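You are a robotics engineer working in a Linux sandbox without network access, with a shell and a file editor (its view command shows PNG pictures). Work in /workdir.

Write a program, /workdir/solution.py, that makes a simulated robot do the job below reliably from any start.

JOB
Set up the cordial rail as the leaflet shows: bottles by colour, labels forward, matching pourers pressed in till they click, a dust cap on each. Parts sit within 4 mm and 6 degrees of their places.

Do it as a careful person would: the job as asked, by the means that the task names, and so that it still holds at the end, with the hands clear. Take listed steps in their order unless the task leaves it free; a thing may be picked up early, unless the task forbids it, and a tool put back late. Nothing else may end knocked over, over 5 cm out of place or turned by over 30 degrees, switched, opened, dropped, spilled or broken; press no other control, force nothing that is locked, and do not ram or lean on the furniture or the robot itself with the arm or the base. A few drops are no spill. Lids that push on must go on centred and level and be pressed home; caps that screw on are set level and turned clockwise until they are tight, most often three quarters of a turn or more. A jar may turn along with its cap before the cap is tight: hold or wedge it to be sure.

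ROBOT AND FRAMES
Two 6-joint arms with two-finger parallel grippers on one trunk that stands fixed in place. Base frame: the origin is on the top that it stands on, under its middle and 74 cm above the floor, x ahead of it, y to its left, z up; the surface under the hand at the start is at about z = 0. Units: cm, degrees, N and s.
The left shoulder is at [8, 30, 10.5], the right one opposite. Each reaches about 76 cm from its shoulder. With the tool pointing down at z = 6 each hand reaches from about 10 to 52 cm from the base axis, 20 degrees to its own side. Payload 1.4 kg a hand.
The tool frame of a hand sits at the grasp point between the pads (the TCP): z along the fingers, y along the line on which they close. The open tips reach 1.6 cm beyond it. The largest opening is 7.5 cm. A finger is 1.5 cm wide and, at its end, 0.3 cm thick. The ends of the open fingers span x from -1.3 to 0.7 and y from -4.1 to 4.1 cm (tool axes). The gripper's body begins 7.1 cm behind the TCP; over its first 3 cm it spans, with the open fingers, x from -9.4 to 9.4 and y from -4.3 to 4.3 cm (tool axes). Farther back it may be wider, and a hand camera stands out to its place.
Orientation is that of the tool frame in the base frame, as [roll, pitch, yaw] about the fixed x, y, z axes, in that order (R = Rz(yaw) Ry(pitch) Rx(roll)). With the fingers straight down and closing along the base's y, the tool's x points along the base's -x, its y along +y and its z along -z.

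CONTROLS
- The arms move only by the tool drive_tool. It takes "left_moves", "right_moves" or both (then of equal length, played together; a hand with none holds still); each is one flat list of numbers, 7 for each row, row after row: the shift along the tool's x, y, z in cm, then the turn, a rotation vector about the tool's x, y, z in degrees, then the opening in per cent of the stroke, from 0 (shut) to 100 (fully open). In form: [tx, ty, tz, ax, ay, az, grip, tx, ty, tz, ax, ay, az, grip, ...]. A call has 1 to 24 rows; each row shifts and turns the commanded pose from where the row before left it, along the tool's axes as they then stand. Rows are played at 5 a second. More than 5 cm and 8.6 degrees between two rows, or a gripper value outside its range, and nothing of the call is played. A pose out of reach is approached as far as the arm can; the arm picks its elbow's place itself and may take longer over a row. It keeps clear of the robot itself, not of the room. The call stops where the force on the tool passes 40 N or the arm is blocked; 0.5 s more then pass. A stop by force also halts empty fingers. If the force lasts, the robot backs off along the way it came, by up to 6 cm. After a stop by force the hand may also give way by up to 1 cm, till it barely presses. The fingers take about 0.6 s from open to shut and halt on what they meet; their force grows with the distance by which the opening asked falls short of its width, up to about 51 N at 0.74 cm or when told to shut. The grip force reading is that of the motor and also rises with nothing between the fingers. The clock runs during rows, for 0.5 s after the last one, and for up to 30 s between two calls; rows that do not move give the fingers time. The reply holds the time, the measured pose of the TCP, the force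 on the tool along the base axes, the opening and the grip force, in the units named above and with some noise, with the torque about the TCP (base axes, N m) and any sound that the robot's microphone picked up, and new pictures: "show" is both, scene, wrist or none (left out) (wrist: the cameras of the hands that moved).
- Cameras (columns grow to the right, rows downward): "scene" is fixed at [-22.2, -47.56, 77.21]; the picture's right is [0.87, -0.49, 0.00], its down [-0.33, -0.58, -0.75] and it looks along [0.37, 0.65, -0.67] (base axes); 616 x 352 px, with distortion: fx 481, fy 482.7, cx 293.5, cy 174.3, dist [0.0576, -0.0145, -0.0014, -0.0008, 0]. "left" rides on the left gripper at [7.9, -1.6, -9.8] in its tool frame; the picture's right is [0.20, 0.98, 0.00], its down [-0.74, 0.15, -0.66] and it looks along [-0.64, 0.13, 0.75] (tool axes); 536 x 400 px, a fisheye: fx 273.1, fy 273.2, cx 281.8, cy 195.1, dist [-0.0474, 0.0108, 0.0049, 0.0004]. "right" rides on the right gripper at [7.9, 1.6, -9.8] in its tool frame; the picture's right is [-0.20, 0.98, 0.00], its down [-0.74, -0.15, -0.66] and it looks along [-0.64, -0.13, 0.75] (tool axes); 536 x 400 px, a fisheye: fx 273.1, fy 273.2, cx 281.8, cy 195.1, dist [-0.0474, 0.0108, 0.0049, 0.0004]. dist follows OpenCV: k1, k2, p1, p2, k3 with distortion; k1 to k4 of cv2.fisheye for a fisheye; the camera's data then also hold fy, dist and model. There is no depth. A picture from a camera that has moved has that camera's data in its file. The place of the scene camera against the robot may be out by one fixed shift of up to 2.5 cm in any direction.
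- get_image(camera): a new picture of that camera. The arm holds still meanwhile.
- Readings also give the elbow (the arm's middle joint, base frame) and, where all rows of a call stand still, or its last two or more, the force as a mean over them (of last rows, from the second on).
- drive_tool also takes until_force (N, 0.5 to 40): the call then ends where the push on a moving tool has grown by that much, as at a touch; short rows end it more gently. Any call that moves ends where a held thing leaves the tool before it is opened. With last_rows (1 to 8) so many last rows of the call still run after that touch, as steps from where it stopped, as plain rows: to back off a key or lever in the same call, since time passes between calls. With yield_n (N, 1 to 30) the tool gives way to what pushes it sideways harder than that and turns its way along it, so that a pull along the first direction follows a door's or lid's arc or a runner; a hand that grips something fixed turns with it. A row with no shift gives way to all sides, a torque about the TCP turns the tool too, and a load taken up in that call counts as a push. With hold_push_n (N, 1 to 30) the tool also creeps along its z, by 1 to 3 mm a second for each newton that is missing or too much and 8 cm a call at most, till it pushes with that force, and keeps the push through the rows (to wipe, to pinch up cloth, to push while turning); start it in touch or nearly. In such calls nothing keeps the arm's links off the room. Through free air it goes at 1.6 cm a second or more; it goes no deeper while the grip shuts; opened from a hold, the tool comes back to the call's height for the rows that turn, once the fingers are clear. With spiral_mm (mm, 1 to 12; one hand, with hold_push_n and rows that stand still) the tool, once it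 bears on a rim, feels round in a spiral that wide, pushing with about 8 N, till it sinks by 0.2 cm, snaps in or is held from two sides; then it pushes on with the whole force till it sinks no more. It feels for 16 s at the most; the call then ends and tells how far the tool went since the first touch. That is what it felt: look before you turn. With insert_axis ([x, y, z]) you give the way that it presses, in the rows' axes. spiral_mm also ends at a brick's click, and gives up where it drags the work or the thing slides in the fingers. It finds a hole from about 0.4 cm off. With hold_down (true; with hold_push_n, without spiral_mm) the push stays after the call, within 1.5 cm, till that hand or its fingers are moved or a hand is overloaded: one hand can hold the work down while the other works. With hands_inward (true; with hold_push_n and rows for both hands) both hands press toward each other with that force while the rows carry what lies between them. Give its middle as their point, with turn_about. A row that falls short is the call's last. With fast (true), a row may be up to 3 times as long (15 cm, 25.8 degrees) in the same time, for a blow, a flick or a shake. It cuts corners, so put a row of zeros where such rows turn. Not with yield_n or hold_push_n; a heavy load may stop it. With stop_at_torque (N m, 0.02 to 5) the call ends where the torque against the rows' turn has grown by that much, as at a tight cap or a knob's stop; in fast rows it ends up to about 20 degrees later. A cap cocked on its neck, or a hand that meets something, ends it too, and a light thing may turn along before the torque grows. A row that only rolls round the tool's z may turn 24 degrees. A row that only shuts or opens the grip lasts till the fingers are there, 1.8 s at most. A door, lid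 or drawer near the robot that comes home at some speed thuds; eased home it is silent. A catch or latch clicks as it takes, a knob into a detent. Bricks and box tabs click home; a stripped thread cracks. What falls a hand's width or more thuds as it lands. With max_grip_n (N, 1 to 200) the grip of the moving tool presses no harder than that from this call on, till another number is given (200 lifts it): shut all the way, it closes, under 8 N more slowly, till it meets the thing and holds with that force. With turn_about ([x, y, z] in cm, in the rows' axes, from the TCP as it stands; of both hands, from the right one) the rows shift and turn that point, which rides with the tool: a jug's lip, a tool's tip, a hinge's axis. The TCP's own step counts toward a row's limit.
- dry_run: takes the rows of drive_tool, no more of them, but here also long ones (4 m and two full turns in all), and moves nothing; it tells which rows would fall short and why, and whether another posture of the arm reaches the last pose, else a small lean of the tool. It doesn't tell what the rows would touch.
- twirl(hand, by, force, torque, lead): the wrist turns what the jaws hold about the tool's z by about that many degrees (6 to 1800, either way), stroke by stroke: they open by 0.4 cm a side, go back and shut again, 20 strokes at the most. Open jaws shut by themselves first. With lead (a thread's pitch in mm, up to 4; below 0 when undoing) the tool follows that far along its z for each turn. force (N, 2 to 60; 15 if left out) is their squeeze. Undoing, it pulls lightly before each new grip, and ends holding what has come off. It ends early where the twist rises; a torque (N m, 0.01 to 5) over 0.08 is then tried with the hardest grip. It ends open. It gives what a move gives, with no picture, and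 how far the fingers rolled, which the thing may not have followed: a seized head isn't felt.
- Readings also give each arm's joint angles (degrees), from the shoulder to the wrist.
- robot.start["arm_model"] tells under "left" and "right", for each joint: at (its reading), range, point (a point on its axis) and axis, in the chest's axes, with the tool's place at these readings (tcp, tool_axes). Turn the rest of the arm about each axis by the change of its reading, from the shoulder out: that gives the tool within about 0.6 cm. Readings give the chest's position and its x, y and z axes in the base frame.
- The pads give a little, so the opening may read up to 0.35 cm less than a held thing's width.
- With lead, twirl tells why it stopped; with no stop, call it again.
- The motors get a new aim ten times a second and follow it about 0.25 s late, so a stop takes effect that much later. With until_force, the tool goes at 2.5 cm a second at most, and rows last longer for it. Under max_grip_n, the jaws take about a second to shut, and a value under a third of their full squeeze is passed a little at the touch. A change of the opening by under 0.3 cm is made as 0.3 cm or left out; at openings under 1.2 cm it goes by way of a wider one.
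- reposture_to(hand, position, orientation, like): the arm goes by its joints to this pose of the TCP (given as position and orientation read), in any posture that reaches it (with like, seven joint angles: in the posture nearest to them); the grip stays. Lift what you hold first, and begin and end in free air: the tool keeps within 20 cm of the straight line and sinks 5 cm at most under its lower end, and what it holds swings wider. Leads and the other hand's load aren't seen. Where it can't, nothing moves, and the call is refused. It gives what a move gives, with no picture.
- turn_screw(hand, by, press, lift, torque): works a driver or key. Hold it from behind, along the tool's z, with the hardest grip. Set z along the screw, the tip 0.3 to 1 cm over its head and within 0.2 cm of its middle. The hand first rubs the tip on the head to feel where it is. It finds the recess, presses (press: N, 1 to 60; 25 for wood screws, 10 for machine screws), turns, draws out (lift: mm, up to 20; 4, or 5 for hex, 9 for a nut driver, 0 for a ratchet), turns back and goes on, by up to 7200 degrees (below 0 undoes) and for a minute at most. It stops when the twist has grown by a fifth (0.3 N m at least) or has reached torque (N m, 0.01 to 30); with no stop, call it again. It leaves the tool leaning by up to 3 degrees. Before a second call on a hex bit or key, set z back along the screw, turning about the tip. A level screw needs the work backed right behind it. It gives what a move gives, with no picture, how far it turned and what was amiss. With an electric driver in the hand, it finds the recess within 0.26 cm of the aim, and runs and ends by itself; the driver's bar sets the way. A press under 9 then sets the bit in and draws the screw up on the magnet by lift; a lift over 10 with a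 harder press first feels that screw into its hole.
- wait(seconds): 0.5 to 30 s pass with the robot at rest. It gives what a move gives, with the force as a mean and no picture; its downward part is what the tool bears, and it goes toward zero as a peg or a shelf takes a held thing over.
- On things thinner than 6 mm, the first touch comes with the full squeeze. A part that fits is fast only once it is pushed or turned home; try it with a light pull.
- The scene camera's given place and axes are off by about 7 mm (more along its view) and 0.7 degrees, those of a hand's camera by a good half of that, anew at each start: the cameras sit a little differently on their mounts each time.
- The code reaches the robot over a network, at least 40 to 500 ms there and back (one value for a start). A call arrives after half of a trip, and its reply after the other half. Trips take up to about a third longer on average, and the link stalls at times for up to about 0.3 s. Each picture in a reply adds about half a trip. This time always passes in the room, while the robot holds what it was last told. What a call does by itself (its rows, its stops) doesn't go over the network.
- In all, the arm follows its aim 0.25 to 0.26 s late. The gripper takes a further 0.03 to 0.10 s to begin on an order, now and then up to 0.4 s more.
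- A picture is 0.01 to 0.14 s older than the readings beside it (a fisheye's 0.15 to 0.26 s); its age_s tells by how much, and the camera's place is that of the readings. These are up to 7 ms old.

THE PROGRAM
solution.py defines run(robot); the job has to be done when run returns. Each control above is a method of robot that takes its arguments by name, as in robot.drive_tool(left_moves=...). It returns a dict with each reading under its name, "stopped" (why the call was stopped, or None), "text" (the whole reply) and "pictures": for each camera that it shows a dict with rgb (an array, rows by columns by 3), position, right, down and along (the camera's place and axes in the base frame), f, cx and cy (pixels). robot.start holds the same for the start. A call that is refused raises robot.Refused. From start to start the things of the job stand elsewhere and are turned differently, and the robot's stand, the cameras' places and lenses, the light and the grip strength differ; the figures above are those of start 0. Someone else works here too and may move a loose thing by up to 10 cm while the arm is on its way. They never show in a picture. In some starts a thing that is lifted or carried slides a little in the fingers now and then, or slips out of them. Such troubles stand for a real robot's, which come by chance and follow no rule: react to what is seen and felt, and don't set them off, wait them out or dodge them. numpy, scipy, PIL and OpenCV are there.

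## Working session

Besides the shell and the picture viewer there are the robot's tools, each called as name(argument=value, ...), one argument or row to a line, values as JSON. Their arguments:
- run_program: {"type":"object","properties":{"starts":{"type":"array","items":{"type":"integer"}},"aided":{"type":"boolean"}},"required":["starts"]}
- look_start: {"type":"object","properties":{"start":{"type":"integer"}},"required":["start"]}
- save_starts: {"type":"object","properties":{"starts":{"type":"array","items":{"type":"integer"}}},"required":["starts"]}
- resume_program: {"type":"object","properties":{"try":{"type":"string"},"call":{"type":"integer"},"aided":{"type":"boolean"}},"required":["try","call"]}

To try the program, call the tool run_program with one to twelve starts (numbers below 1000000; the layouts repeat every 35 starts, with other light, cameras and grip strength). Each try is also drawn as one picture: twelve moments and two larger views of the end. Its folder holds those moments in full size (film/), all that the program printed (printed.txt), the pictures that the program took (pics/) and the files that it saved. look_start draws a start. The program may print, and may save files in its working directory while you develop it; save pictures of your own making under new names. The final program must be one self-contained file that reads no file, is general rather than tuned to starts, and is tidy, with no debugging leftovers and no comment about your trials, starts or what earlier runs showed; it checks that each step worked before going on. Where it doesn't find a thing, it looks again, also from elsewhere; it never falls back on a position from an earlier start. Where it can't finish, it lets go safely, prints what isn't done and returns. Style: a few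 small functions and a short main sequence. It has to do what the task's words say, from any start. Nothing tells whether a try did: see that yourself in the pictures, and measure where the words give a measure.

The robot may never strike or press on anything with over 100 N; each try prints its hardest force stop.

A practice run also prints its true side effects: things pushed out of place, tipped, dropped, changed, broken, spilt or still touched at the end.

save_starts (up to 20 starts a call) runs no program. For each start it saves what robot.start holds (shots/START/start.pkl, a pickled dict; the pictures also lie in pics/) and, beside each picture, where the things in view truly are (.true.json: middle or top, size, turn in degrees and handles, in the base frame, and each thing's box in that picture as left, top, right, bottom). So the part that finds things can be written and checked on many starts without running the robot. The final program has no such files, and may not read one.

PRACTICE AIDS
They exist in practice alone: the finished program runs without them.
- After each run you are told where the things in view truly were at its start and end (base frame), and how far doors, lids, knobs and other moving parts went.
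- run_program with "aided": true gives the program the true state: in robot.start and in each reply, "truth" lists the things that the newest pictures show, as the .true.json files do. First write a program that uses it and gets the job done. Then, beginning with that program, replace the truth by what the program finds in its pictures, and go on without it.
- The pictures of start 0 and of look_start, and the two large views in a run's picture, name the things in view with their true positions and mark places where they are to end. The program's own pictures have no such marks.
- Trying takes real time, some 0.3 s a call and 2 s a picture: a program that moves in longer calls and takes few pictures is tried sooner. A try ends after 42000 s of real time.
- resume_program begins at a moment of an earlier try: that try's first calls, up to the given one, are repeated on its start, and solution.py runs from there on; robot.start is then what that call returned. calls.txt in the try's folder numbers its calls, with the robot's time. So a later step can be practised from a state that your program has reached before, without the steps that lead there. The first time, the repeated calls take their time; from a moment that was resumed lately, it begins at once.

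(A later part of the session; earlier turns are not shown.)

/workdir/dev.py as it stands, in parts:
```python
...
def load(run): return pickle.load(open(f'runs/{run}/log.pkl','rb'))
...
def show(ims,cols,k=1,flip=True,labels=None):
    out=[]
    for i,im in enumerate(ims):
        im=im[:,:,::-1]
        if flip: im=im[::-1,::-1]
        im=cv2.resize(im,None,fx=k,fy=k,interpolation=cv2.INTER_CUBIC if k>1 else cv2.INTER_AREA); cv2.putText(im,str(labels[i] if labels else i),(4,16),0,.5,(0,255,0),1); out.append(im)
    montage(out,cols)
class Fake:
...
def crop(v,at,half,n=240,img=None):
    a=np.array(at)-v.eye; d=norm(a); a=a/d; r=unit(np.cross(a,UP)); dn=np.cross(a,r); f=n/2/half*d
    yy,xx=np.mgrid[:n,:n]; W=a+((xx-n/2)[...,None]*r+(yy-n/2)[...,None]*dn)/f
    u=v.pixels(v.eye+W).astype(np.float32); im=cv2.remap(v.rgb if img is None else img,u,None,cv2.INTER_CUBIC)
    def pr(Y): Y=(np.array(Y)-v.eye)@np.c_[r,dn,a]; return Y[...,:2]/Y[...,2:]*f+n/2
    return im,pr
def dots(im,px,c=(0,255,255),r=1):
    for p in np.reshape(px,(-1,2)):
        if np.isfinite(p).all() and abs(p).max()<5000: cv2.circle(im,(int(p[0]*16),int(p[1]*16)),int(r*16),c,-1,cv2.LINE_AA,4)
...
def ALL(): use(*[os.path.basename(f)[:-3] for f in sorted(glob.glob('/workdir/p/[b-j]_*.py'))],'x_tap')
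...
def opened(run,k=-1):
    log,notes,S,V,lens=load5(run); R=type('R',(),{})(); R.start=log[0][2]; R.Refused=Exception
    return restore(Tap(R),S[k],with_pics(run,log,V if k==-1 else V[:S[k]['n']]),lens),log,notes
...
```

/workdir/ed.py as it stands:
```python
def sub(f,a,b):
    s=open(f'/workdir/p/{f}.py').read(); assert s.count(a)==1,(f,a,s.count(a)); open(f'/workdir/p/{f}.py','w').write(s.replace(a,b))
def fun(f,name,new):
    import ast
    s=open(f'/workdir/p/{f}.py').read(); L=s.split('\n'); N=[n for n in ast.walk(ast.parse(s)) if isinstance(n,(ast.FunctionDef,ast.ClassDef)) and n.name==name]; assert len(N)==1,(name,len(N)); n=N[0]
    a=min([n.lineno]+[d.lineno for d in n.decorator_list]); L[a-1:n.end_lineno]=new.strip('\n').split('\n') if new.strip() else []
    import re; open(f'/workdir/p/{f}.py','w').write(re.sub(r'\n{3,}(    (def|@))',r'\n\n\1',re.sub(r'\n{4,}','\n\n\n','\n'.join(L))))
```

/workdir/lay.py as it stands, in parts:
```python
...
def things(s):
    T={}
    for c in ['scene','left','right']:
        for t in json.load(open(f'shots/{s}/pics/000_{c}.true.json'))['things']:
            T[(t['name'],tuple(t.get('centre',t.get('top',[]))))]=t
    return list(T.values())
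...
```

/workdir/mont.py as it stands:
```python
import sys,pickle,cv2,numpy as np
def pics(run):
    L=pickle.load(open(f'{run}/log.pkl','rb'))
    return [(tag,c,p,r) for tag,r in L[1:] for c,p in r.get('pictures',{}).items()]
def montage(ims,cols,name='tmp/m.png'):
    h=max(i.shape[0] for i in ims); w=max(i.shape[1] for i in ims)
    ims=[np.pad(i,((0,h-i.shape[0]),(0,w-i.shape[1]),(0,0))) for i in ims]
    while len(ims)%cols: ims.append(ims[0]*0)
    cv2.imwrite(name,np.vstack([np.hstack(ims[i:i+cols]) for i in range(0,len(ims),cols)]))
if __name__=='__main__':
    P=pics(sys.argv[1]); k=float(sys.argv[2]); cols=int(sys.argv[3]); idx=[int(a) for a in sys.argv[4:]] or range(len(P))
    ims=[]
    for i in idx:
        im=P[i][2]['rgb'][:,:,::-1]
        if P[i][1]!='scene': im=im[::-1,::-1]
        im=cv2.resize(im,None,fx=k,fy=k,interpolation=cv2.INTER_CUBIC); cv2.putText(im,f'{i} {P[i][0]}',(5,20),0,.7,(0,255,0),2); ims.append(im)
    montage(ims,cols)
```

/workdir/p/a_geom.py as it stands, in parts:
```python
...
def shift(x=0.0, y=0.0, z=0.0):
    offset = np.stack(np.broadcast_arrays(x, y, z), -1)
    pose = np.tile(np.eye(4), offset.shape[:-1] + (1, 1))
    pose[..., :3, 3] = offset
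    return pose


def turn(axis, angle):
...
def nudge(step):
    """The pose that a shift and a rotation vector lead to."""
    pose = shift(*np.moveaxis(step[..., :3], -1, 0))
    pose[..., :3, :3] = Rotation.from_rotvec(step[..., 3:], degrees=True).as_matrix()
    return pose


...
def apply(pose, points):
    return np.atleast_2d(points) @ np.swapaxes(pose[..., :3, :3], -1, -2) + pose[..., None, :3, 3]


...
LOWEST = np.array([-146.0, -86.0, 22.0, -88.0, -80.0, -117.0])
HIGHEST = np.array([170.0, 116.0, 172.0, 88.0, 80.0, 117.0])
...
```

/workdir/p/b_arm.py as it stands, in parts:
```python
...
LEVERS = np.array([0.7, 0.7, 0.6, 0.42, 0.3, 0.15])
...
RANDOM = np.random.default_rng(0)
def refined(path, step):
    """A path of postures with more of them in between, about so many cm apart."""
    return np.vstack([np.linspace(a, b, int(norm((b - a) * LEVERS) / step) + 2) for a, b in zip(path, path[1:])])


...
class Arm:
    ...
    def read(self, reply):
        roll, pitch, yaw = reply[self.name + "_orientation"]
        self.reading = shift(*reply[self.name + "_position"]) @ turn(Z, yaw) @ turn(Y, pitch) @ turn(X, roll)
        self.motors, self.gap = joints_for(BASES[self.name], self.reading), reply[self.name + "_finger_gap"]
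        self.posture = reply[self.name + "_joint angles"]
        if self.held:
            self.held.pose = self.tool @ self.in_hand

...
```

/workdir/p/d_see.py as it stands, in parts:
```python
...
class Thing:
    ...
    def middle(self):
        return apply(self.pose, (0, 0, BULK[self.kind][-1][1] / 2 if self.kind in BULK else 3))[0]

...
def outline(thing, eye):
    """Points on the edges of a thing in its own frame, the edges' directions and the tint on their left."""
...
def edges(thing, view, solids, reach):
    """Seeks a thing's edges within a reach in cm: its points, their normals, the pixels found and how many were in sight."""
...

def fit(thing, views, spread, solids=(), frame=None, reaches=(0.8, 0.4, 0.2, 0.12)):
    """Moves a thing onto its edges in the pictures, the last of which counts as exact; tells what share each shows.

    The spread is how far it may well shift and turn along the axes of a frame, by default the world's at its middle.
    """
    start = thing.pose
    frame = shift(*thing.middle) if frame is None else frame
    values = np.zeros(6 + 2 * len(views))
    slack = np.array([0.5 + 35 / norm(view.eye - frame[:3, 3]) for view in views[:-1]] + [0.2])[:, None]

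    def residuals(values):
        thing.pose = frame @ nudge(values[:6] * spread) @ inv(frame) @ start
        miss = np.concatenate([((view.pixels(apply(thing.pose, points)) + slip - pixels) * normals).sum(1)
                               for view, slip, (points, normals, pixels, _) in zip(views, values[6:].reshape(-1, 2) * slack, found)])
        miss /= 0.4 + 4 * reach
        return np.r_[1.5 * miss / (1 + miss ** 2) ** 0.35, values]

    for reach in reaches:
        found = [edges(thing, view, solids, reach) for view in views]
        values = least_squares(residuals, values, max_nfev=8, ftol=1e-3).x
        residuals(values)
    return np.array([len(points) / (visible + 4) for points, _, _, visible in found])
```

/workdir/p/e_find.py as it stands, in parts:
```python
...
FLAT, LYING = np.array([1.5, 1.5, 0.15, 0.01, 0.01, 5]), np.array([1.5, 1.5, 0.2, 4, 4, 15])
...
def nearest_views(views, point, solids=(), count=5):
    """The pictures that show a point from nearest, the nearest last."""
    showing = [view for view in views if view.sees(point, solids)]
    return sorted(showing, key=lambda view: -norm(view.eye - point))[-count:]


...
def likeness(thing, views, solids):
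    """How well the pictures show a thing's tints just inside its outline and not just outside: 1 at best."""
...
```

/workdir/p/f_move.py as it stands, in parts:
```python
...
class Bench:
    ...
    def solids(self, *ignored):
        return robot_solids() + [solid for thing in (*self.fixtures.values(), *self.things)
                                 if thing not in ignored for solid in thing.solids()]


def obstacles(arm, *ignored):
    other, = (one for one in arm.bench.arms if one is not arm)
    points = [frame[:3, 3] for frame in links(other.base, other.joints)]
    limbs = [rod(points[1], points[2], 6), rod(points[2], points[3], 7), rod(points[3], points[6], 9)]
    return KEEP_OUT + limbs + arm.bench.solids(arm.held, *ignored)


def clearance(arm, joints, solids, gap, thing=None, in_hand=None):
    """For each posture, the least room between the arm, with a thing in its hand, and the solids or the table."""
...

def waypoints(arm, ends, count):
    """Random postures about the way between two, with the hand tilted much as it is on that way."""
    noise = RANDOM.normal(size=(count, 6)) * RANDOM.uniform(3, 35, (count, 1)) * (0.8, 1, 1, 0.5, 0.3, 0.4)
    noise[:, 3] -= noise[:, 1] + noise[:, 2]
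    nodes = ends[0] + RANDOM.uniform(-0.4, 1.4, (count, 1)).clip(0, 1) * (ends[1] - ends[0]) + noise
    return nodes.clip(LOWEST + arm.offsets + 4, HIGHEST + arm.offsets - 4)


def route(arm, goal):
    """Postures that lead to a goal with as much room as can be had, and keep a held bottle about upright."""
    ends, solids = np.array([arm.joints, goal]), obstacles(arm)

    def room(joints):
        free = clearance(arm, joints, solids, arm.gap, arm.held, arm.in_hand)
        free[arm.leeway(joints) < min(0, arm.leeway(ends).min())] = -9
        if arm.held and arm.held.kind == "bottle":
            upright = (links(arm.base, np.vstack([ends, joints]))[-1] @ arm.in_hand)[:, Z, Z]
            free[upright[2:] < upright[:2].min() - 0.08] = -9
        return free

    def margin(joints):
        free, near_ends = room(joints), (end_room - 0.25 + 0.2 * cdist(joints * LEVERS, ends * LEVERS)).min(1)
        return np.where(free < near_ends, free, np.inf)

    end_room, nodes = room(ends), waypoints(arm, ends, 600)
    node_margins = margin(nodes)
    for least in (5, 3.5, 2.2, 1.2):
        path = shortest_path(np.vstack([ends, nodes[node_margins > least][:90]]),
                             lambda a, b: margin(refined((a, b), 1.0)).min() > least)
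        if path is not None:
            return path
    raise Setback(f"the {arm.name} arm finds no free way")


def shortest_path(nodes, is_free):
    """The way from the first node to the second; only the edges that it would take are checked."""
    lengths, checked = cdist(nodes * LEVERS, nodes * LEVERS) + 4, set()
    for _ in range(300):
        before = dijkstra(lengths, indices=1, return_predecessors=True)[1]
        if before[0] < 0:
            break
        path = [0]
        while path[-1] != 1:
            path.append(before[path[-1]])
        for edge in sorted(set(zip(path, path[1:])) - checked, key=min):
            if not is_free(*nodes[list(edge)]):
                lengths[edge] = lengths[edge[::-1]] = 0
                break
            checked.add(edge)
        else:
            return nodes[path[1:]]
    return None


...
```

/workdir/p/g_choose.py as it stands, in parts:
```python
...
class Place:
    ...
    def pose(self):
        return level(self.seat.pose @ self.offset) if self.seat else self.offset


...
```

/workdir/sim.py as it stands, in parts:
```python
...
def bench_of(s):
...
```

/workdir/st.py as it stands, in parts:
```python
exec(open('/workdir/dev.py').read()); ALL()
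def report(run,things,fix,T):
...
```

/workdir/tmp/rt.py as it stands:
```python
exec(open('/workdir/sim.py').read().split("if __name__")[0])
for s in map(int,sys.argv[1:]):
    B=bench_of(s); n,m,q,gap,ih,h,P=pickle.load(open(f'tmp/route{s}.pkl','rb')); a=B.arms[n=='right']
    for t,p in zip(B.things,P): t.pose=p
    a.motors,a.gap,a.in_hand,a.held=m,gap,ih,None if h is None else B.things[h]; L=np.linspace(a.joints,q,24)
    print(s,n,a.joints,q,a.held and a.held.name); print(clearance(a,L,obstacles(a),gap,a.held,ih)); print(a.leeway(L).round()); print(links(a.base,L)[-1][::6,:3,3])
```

View /workdir/tmp/m.png

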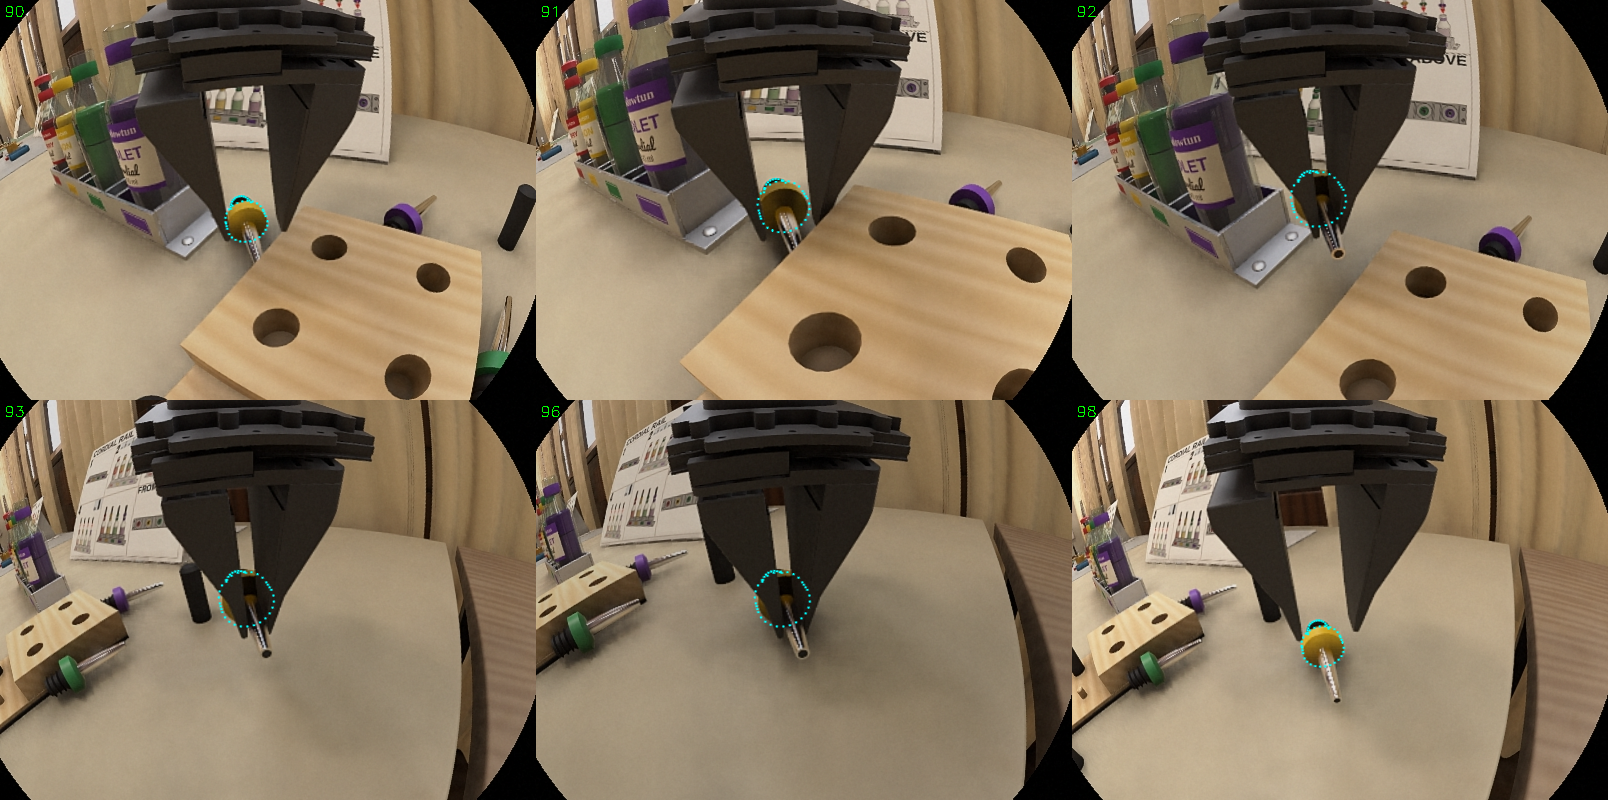

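```bash
cd /workdir && tail -n +8 tmp/sim1.txt; ls tmp/route*; OMP_NUM_THREADS=1 python3 tmp/rt.py 12 13 2>&1 | cut -c1-220
```

```text
tmp/route12.pkl
tmp/route13.pkl
tmp/route33.pkl
12 right [-14.85  14.29 108.42  26.18  26.51  36.48] [75.21 26.72 92.91 20.45 -2.65 -3.16] purple pourer
[ 3.94  3.99  3.93  1.13 -0.66 -1.01 -1.45 -2.99 -2.99 -1.45 -1.34 -2.2  -2.42 -1.71 -1.93 -3.24 -2.56 -2.67 -2.15 -0.08  3.36  3.9   3.95  4.  ]
[53. 55. 56. 57. 59. 60. 61. 62. 64. 64. 64. 65. 65. 65. 65. 66. 66. 66. 66. 67. 67. 67. 67. 68.]
[[ 44.76 -45.52   6.01]
 [ 49.73 -26.94   5.84]
 [ 46.02  -7.31   5.78]
 [ 33.77   9.45   5.84]]
13 right [-2.24 30.5  79.57 55.65 14.14 43.81] [ 76.36  16.24 100.35  44.26   5.88  16.44] purple pourer
[ 3.1   2.25  0.56 -0.63 -0.83  0.01 -0.95 -1.25 -1.52 -1.31 -2.39 -1.76 -2.59 -2.63 -3.1  -2.38 -1.78  0.21  2.74  3.97  4.07  4.05  3.7   2.28]
[32. 33. 33. 34. 34. 35. 35. 36. 36. 37. 37. 38. 38. 39. 39. 40. 40. 41. 41. 42. 42. 43. 43. 44.]
[[ 49.29 -32.8    6.2 ]
 [ 46.11 -17.69   6.31]
 [ 38.03  -5.17   6.33]
 [ 26.44   3.3    6.27]]
```

```bash
cd /workdir && pkill -f sim.py; python3 - <<'E'
from ed import *
fun('f_move','waypoints','''
def waypoints(arm, ends, count):
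    """Random postures about and above the way between two, with the hand tilted much as it is on that way."""
    noise = RANDOM.normal((0, -0.6, -0.6, 0, 0, 0), (0.8, 1, 1, 0.6, 0.3, 0.4), (count, 6)) * RANDOM.uniform(3, 40, (count, 1))
    noise[:, 3] -= noise[:, 1] + noise[:, 2]
    nodes = ends[0] + RANDOM.uniform(-0.4, 1.4, (count, 1)).clip(0, 1) * (ends[1] - ends[0]) + noise
    return nodes.clip(LOWEST + arm.offsets + 4, HIGHEST + arm.offsets - 4)
''')
sub('f_move','''    end_room, nodes = room(ends), waypoints(arm, ends, 600)
    node_margins = margin(nodes)
    for least in (5, 3.5, 2.2, 1.2):
        path = shortest_path(np.vstack([ends, nodes[node_margins > least][:90]]),
''','''    end_room = room(ends)
    for least in (5, 3.5, 3, 2.5, 2, 1.6, 1.3, 1.1, 1):
        nodes = waypoints(arm, ends, 600)
        path = shortest_path(np.vstack([ends, nodes[margin(nodes) > least][:90]]),
''')
sub('f_move','''                lengths[edge] = lengths[edge[::-1]] = 0
''','''                lengths[edge] = lengths[edge[::-1]] = 0
                doubt = 1 + 0.15 * np.exp(-cdist(nodes * LEVERS, nodes[list(edge)] * LEVERS) / 15)
                lengths *= np.minimum.outer(*doubt.T) * np.minimum.outer(*doubt.T).T
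''')
sub('f_move','''only the edges that it would take are checked."""''','''edges are checked when it would take them, and doubted beside blocked ones."""''')
sub('f_move','range(300)','range(200)')
E
cat > tmp/rt.py <<'E'
exec(open('/workdir/sim.py').read().split("if __name__")[0])
for s in map(int,sys.argv[1:]):
    B=bench_of(s); n,m,q,gap,ih,h,P=pickle.load(open(f'tmp/route{s}.pkl','rb')); a=B.arms[n=='right']
    for t,p in zip(B.things,P): t.pose=p
    a.motors,a.gap,a.in_hand,a.held=m,gap,ih,None if h is None else B.things[h]
    for _ in range(3):
        t=time.time()
        try: P=np.vstack([a.joints,route(a,q)]); L=refined(P,1); c=clearance(a,L,obstacles(a),gap,a.held,ih); print(s,len(P),len(L),c[8:-8].min().round(1),round(time.time()-t,1))
        except Setback: print(s,'X',round(time.time()-t,1))
E
OMP_NUM_THREADS=1 python3 tmp/rt.py 12 13 33
```

```text
12 4 114 5.4 0.8
12 4 123 6.5 0.6
12 5 141 5.6 1.0
13 4 127 5.7 1.0
13 4 128 5.7 0.9
13 4 126 5.4 0.5
33 5 186 5.4 0.8
33 4 193 4.5 0.7
33 4 184 4.5 0.9
```

```bash
cd /workdir && python3 - <<'E'
from ed import *
sub('f_move','''                doubt = 1 + 0.15 * np.exp(-cdist(nodes * LEVERS, nodes[list(edge)] * LEVERS) / 15)
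                lengths *= np.minimum.outer(*doubt.T) * np.minimum.outer(*doubt.T).T
''','')
sub('f_move','''edges are checked when it would take them, and doubted beside blocked ones."""''','''only the edges that it would take are checked."""''')
E
OMP_NUM_THREADS=1 python3 tmp/rt.py 12 13 33
cat > tmp/a.py <<'E'
exec(open('/workdir/dev.py').read()); ALL()
ims=[]
for run in ['019_start12','019_start14','019_start16']:
    B,log,notes=opened(run,0)
    for t in B.things:
        if t.kind=='cap' and not t.upright:
            for v in nearest_views(B.views,t.middle,B.solids(t),5): im,pr=crop(v,t.middle,4,220); cv2.putText(im,f'{norm(v.eye-t.middle):.0f}',(4,210),0,.5,(255,0,0),1); ims.append(im)
show(ims,5,flip=False)
E
OMP_NUM_THREADS=1 python3 tmp/a.py
```

```text
12 4 94 2.8 12.7
12 X 17.8
12 X 16.0
13 X 16.1
13 X 15.8
13 X 16.1
33 4 148 1.8 11.7
33 3 150 2.2 11.3
33 4 154 3.1 5.7
```

View /workdir/tmp/m.png

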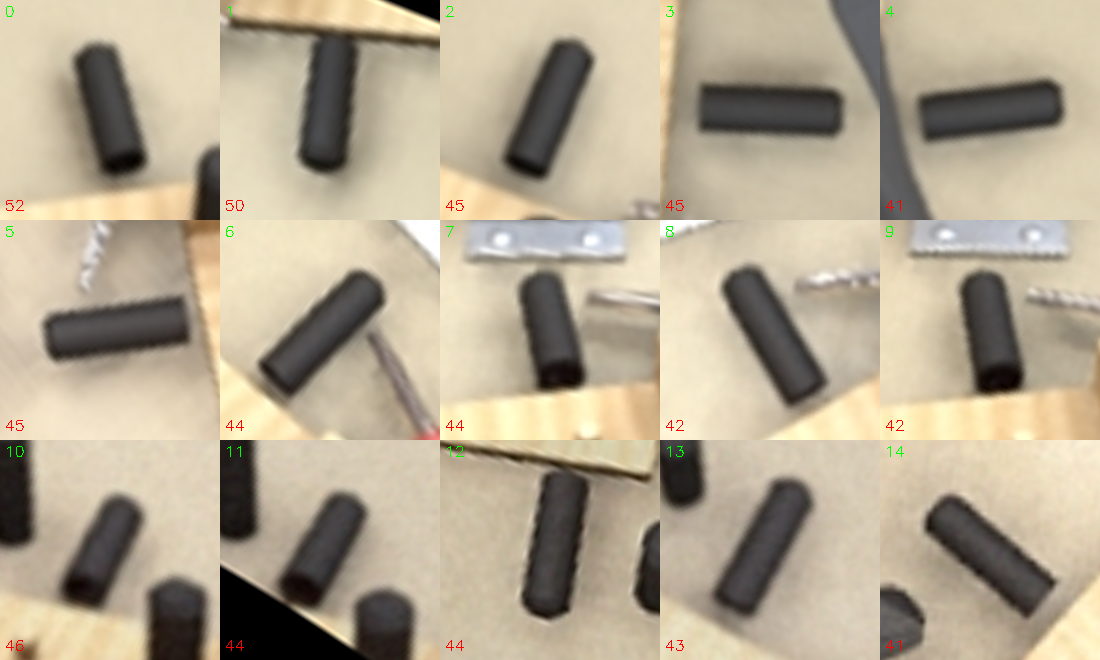

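```bash
cd /workdir && python3 - <<'E'
from ed import *
sub('f_move','''                lengths[edge] = lengths[edge[::-1]] = 0
''','''                doubt = 1 + 0.15 * np.exp(-np.maximum.outer(*apart[list(edge)]) / 15)
                lengths *= doubt * doubt.T
                lengths[edge] = lengths[edge[::-1]] = 0
''')
sub('f_move','''only the edges that it would take are checked."""
    lengths, checked = cdist(nodes * LEVERS, nodes * LEVERS) + 4, set()''','''edges are checked when it would take them, and doubted beside blocked ones."""
    apart = cdist(nodes * LEVERS, nodes * LEVERS)
    lengths, checked = apart + 4, set()''')
fun('d_see','fit','''
def fit(thing, views, spread, solids=(), frame=None, reaches=(0.8, 0.4, 0.2, 0.12)):
    """Moves a thing onto its edges in the pictures, the last of which counts as exact; tells what share of them each bears out.

    The spread is how far it may well shift and turn along the axes of a frame, by default the world's at its middle.
    """
    start = thing.pose
    frame = shift(*thing.middle) if frame is None else frame
    values = np.zeros(6 + 2 * len(views))
    slack = np.array([0.5 + 35 / norm(view.eye - frame[:3, 3]) for view in views[:-1]] + [0.2])[:, None]

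    def misses(values):
        thing.pose = frame @ nudge(values[:6] * spread) @ inv(frame) @ start
        return [((view.pixels(apply(thing.pose, points)) + slip - pixels) * normals).sum(1)
                for view, slip, (points, normals, pixels, _) in zip(views, values[6:].reshape(-1, 2) * slack, found)]

    def residuals(values):
        miss = np.concatenate(misses(values)) / (0.4 + 4 * reach)
        return np.r_[1.5 * miss / (1 + miss ** 2) ** 0.35, values]

    for reach in reaches:
        found = [edges(thing, view, solids, reach) for view in views]
        values = least_squares(residuals, values, max_nfev=8, ftol=1e-3).x
        hits = [np.exp(-miss ** 2 / 2).sum() for miss in misses(values)]
    return np.add(hits, 2) / [visible + 4 for *_, visible in found]
''')
E
cat > tmp/a.py <<'E'
exec(open('/workdir/dev.py').read()); ALL()
ims=[]
for run in ['019_start12','019_start14','019_start16']:
    B,log,notes=opened(run,0)
    for t in B.things:
        if t.kind=='cap' and not t.upright:
            V=nearest_views(B.views,t.middle,B.solids(t),5); u=replace(t,pose=t.pose@shift(z=5.2)@turn(X,180))
            a,b=[fit(w,V,LYING,B.solids(t)) for w in(t,u)]; print(a,b,a.mean(),b.mean(),likeness(t,V,[]),likeness(u,V,[]))
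            w=t if a.mean()>b.mean() else u
            for v in V[-2:]: im,pr=crop(v,t.middle,3.5,260); dots(im,pr(apply(w.pose,outline(w,v.eye)[0])),r=.6); dots(im,pr(apply(w.pose,(0,0,0))),(255,0,0),3); ims.append(im)
show(ims,6,flip=False)
E
OMP_NUM_THREADS=1 python3 tmp/a.py
```

```text
[0.93 0.75 0.93 0.94 0.93] [0.93 0.65 0.93 0.94 0.89] 0.8976692294760624 0.8685748712591803 0.8103569 0.804541
[0.88 0.92 0.95 0.94 0.95] [0.9  0.84 0.95 0.91 0.93] 0.9266815361183554 0.907454921343257 0.7760388 0.78019214
[0.91 0.91 0.87 0.87 0.95] [0.93 0.93 0.75 0.89 0.9 ] 0.9036827643666385 0.8802783028037882 0.7685178 0.7238785
```

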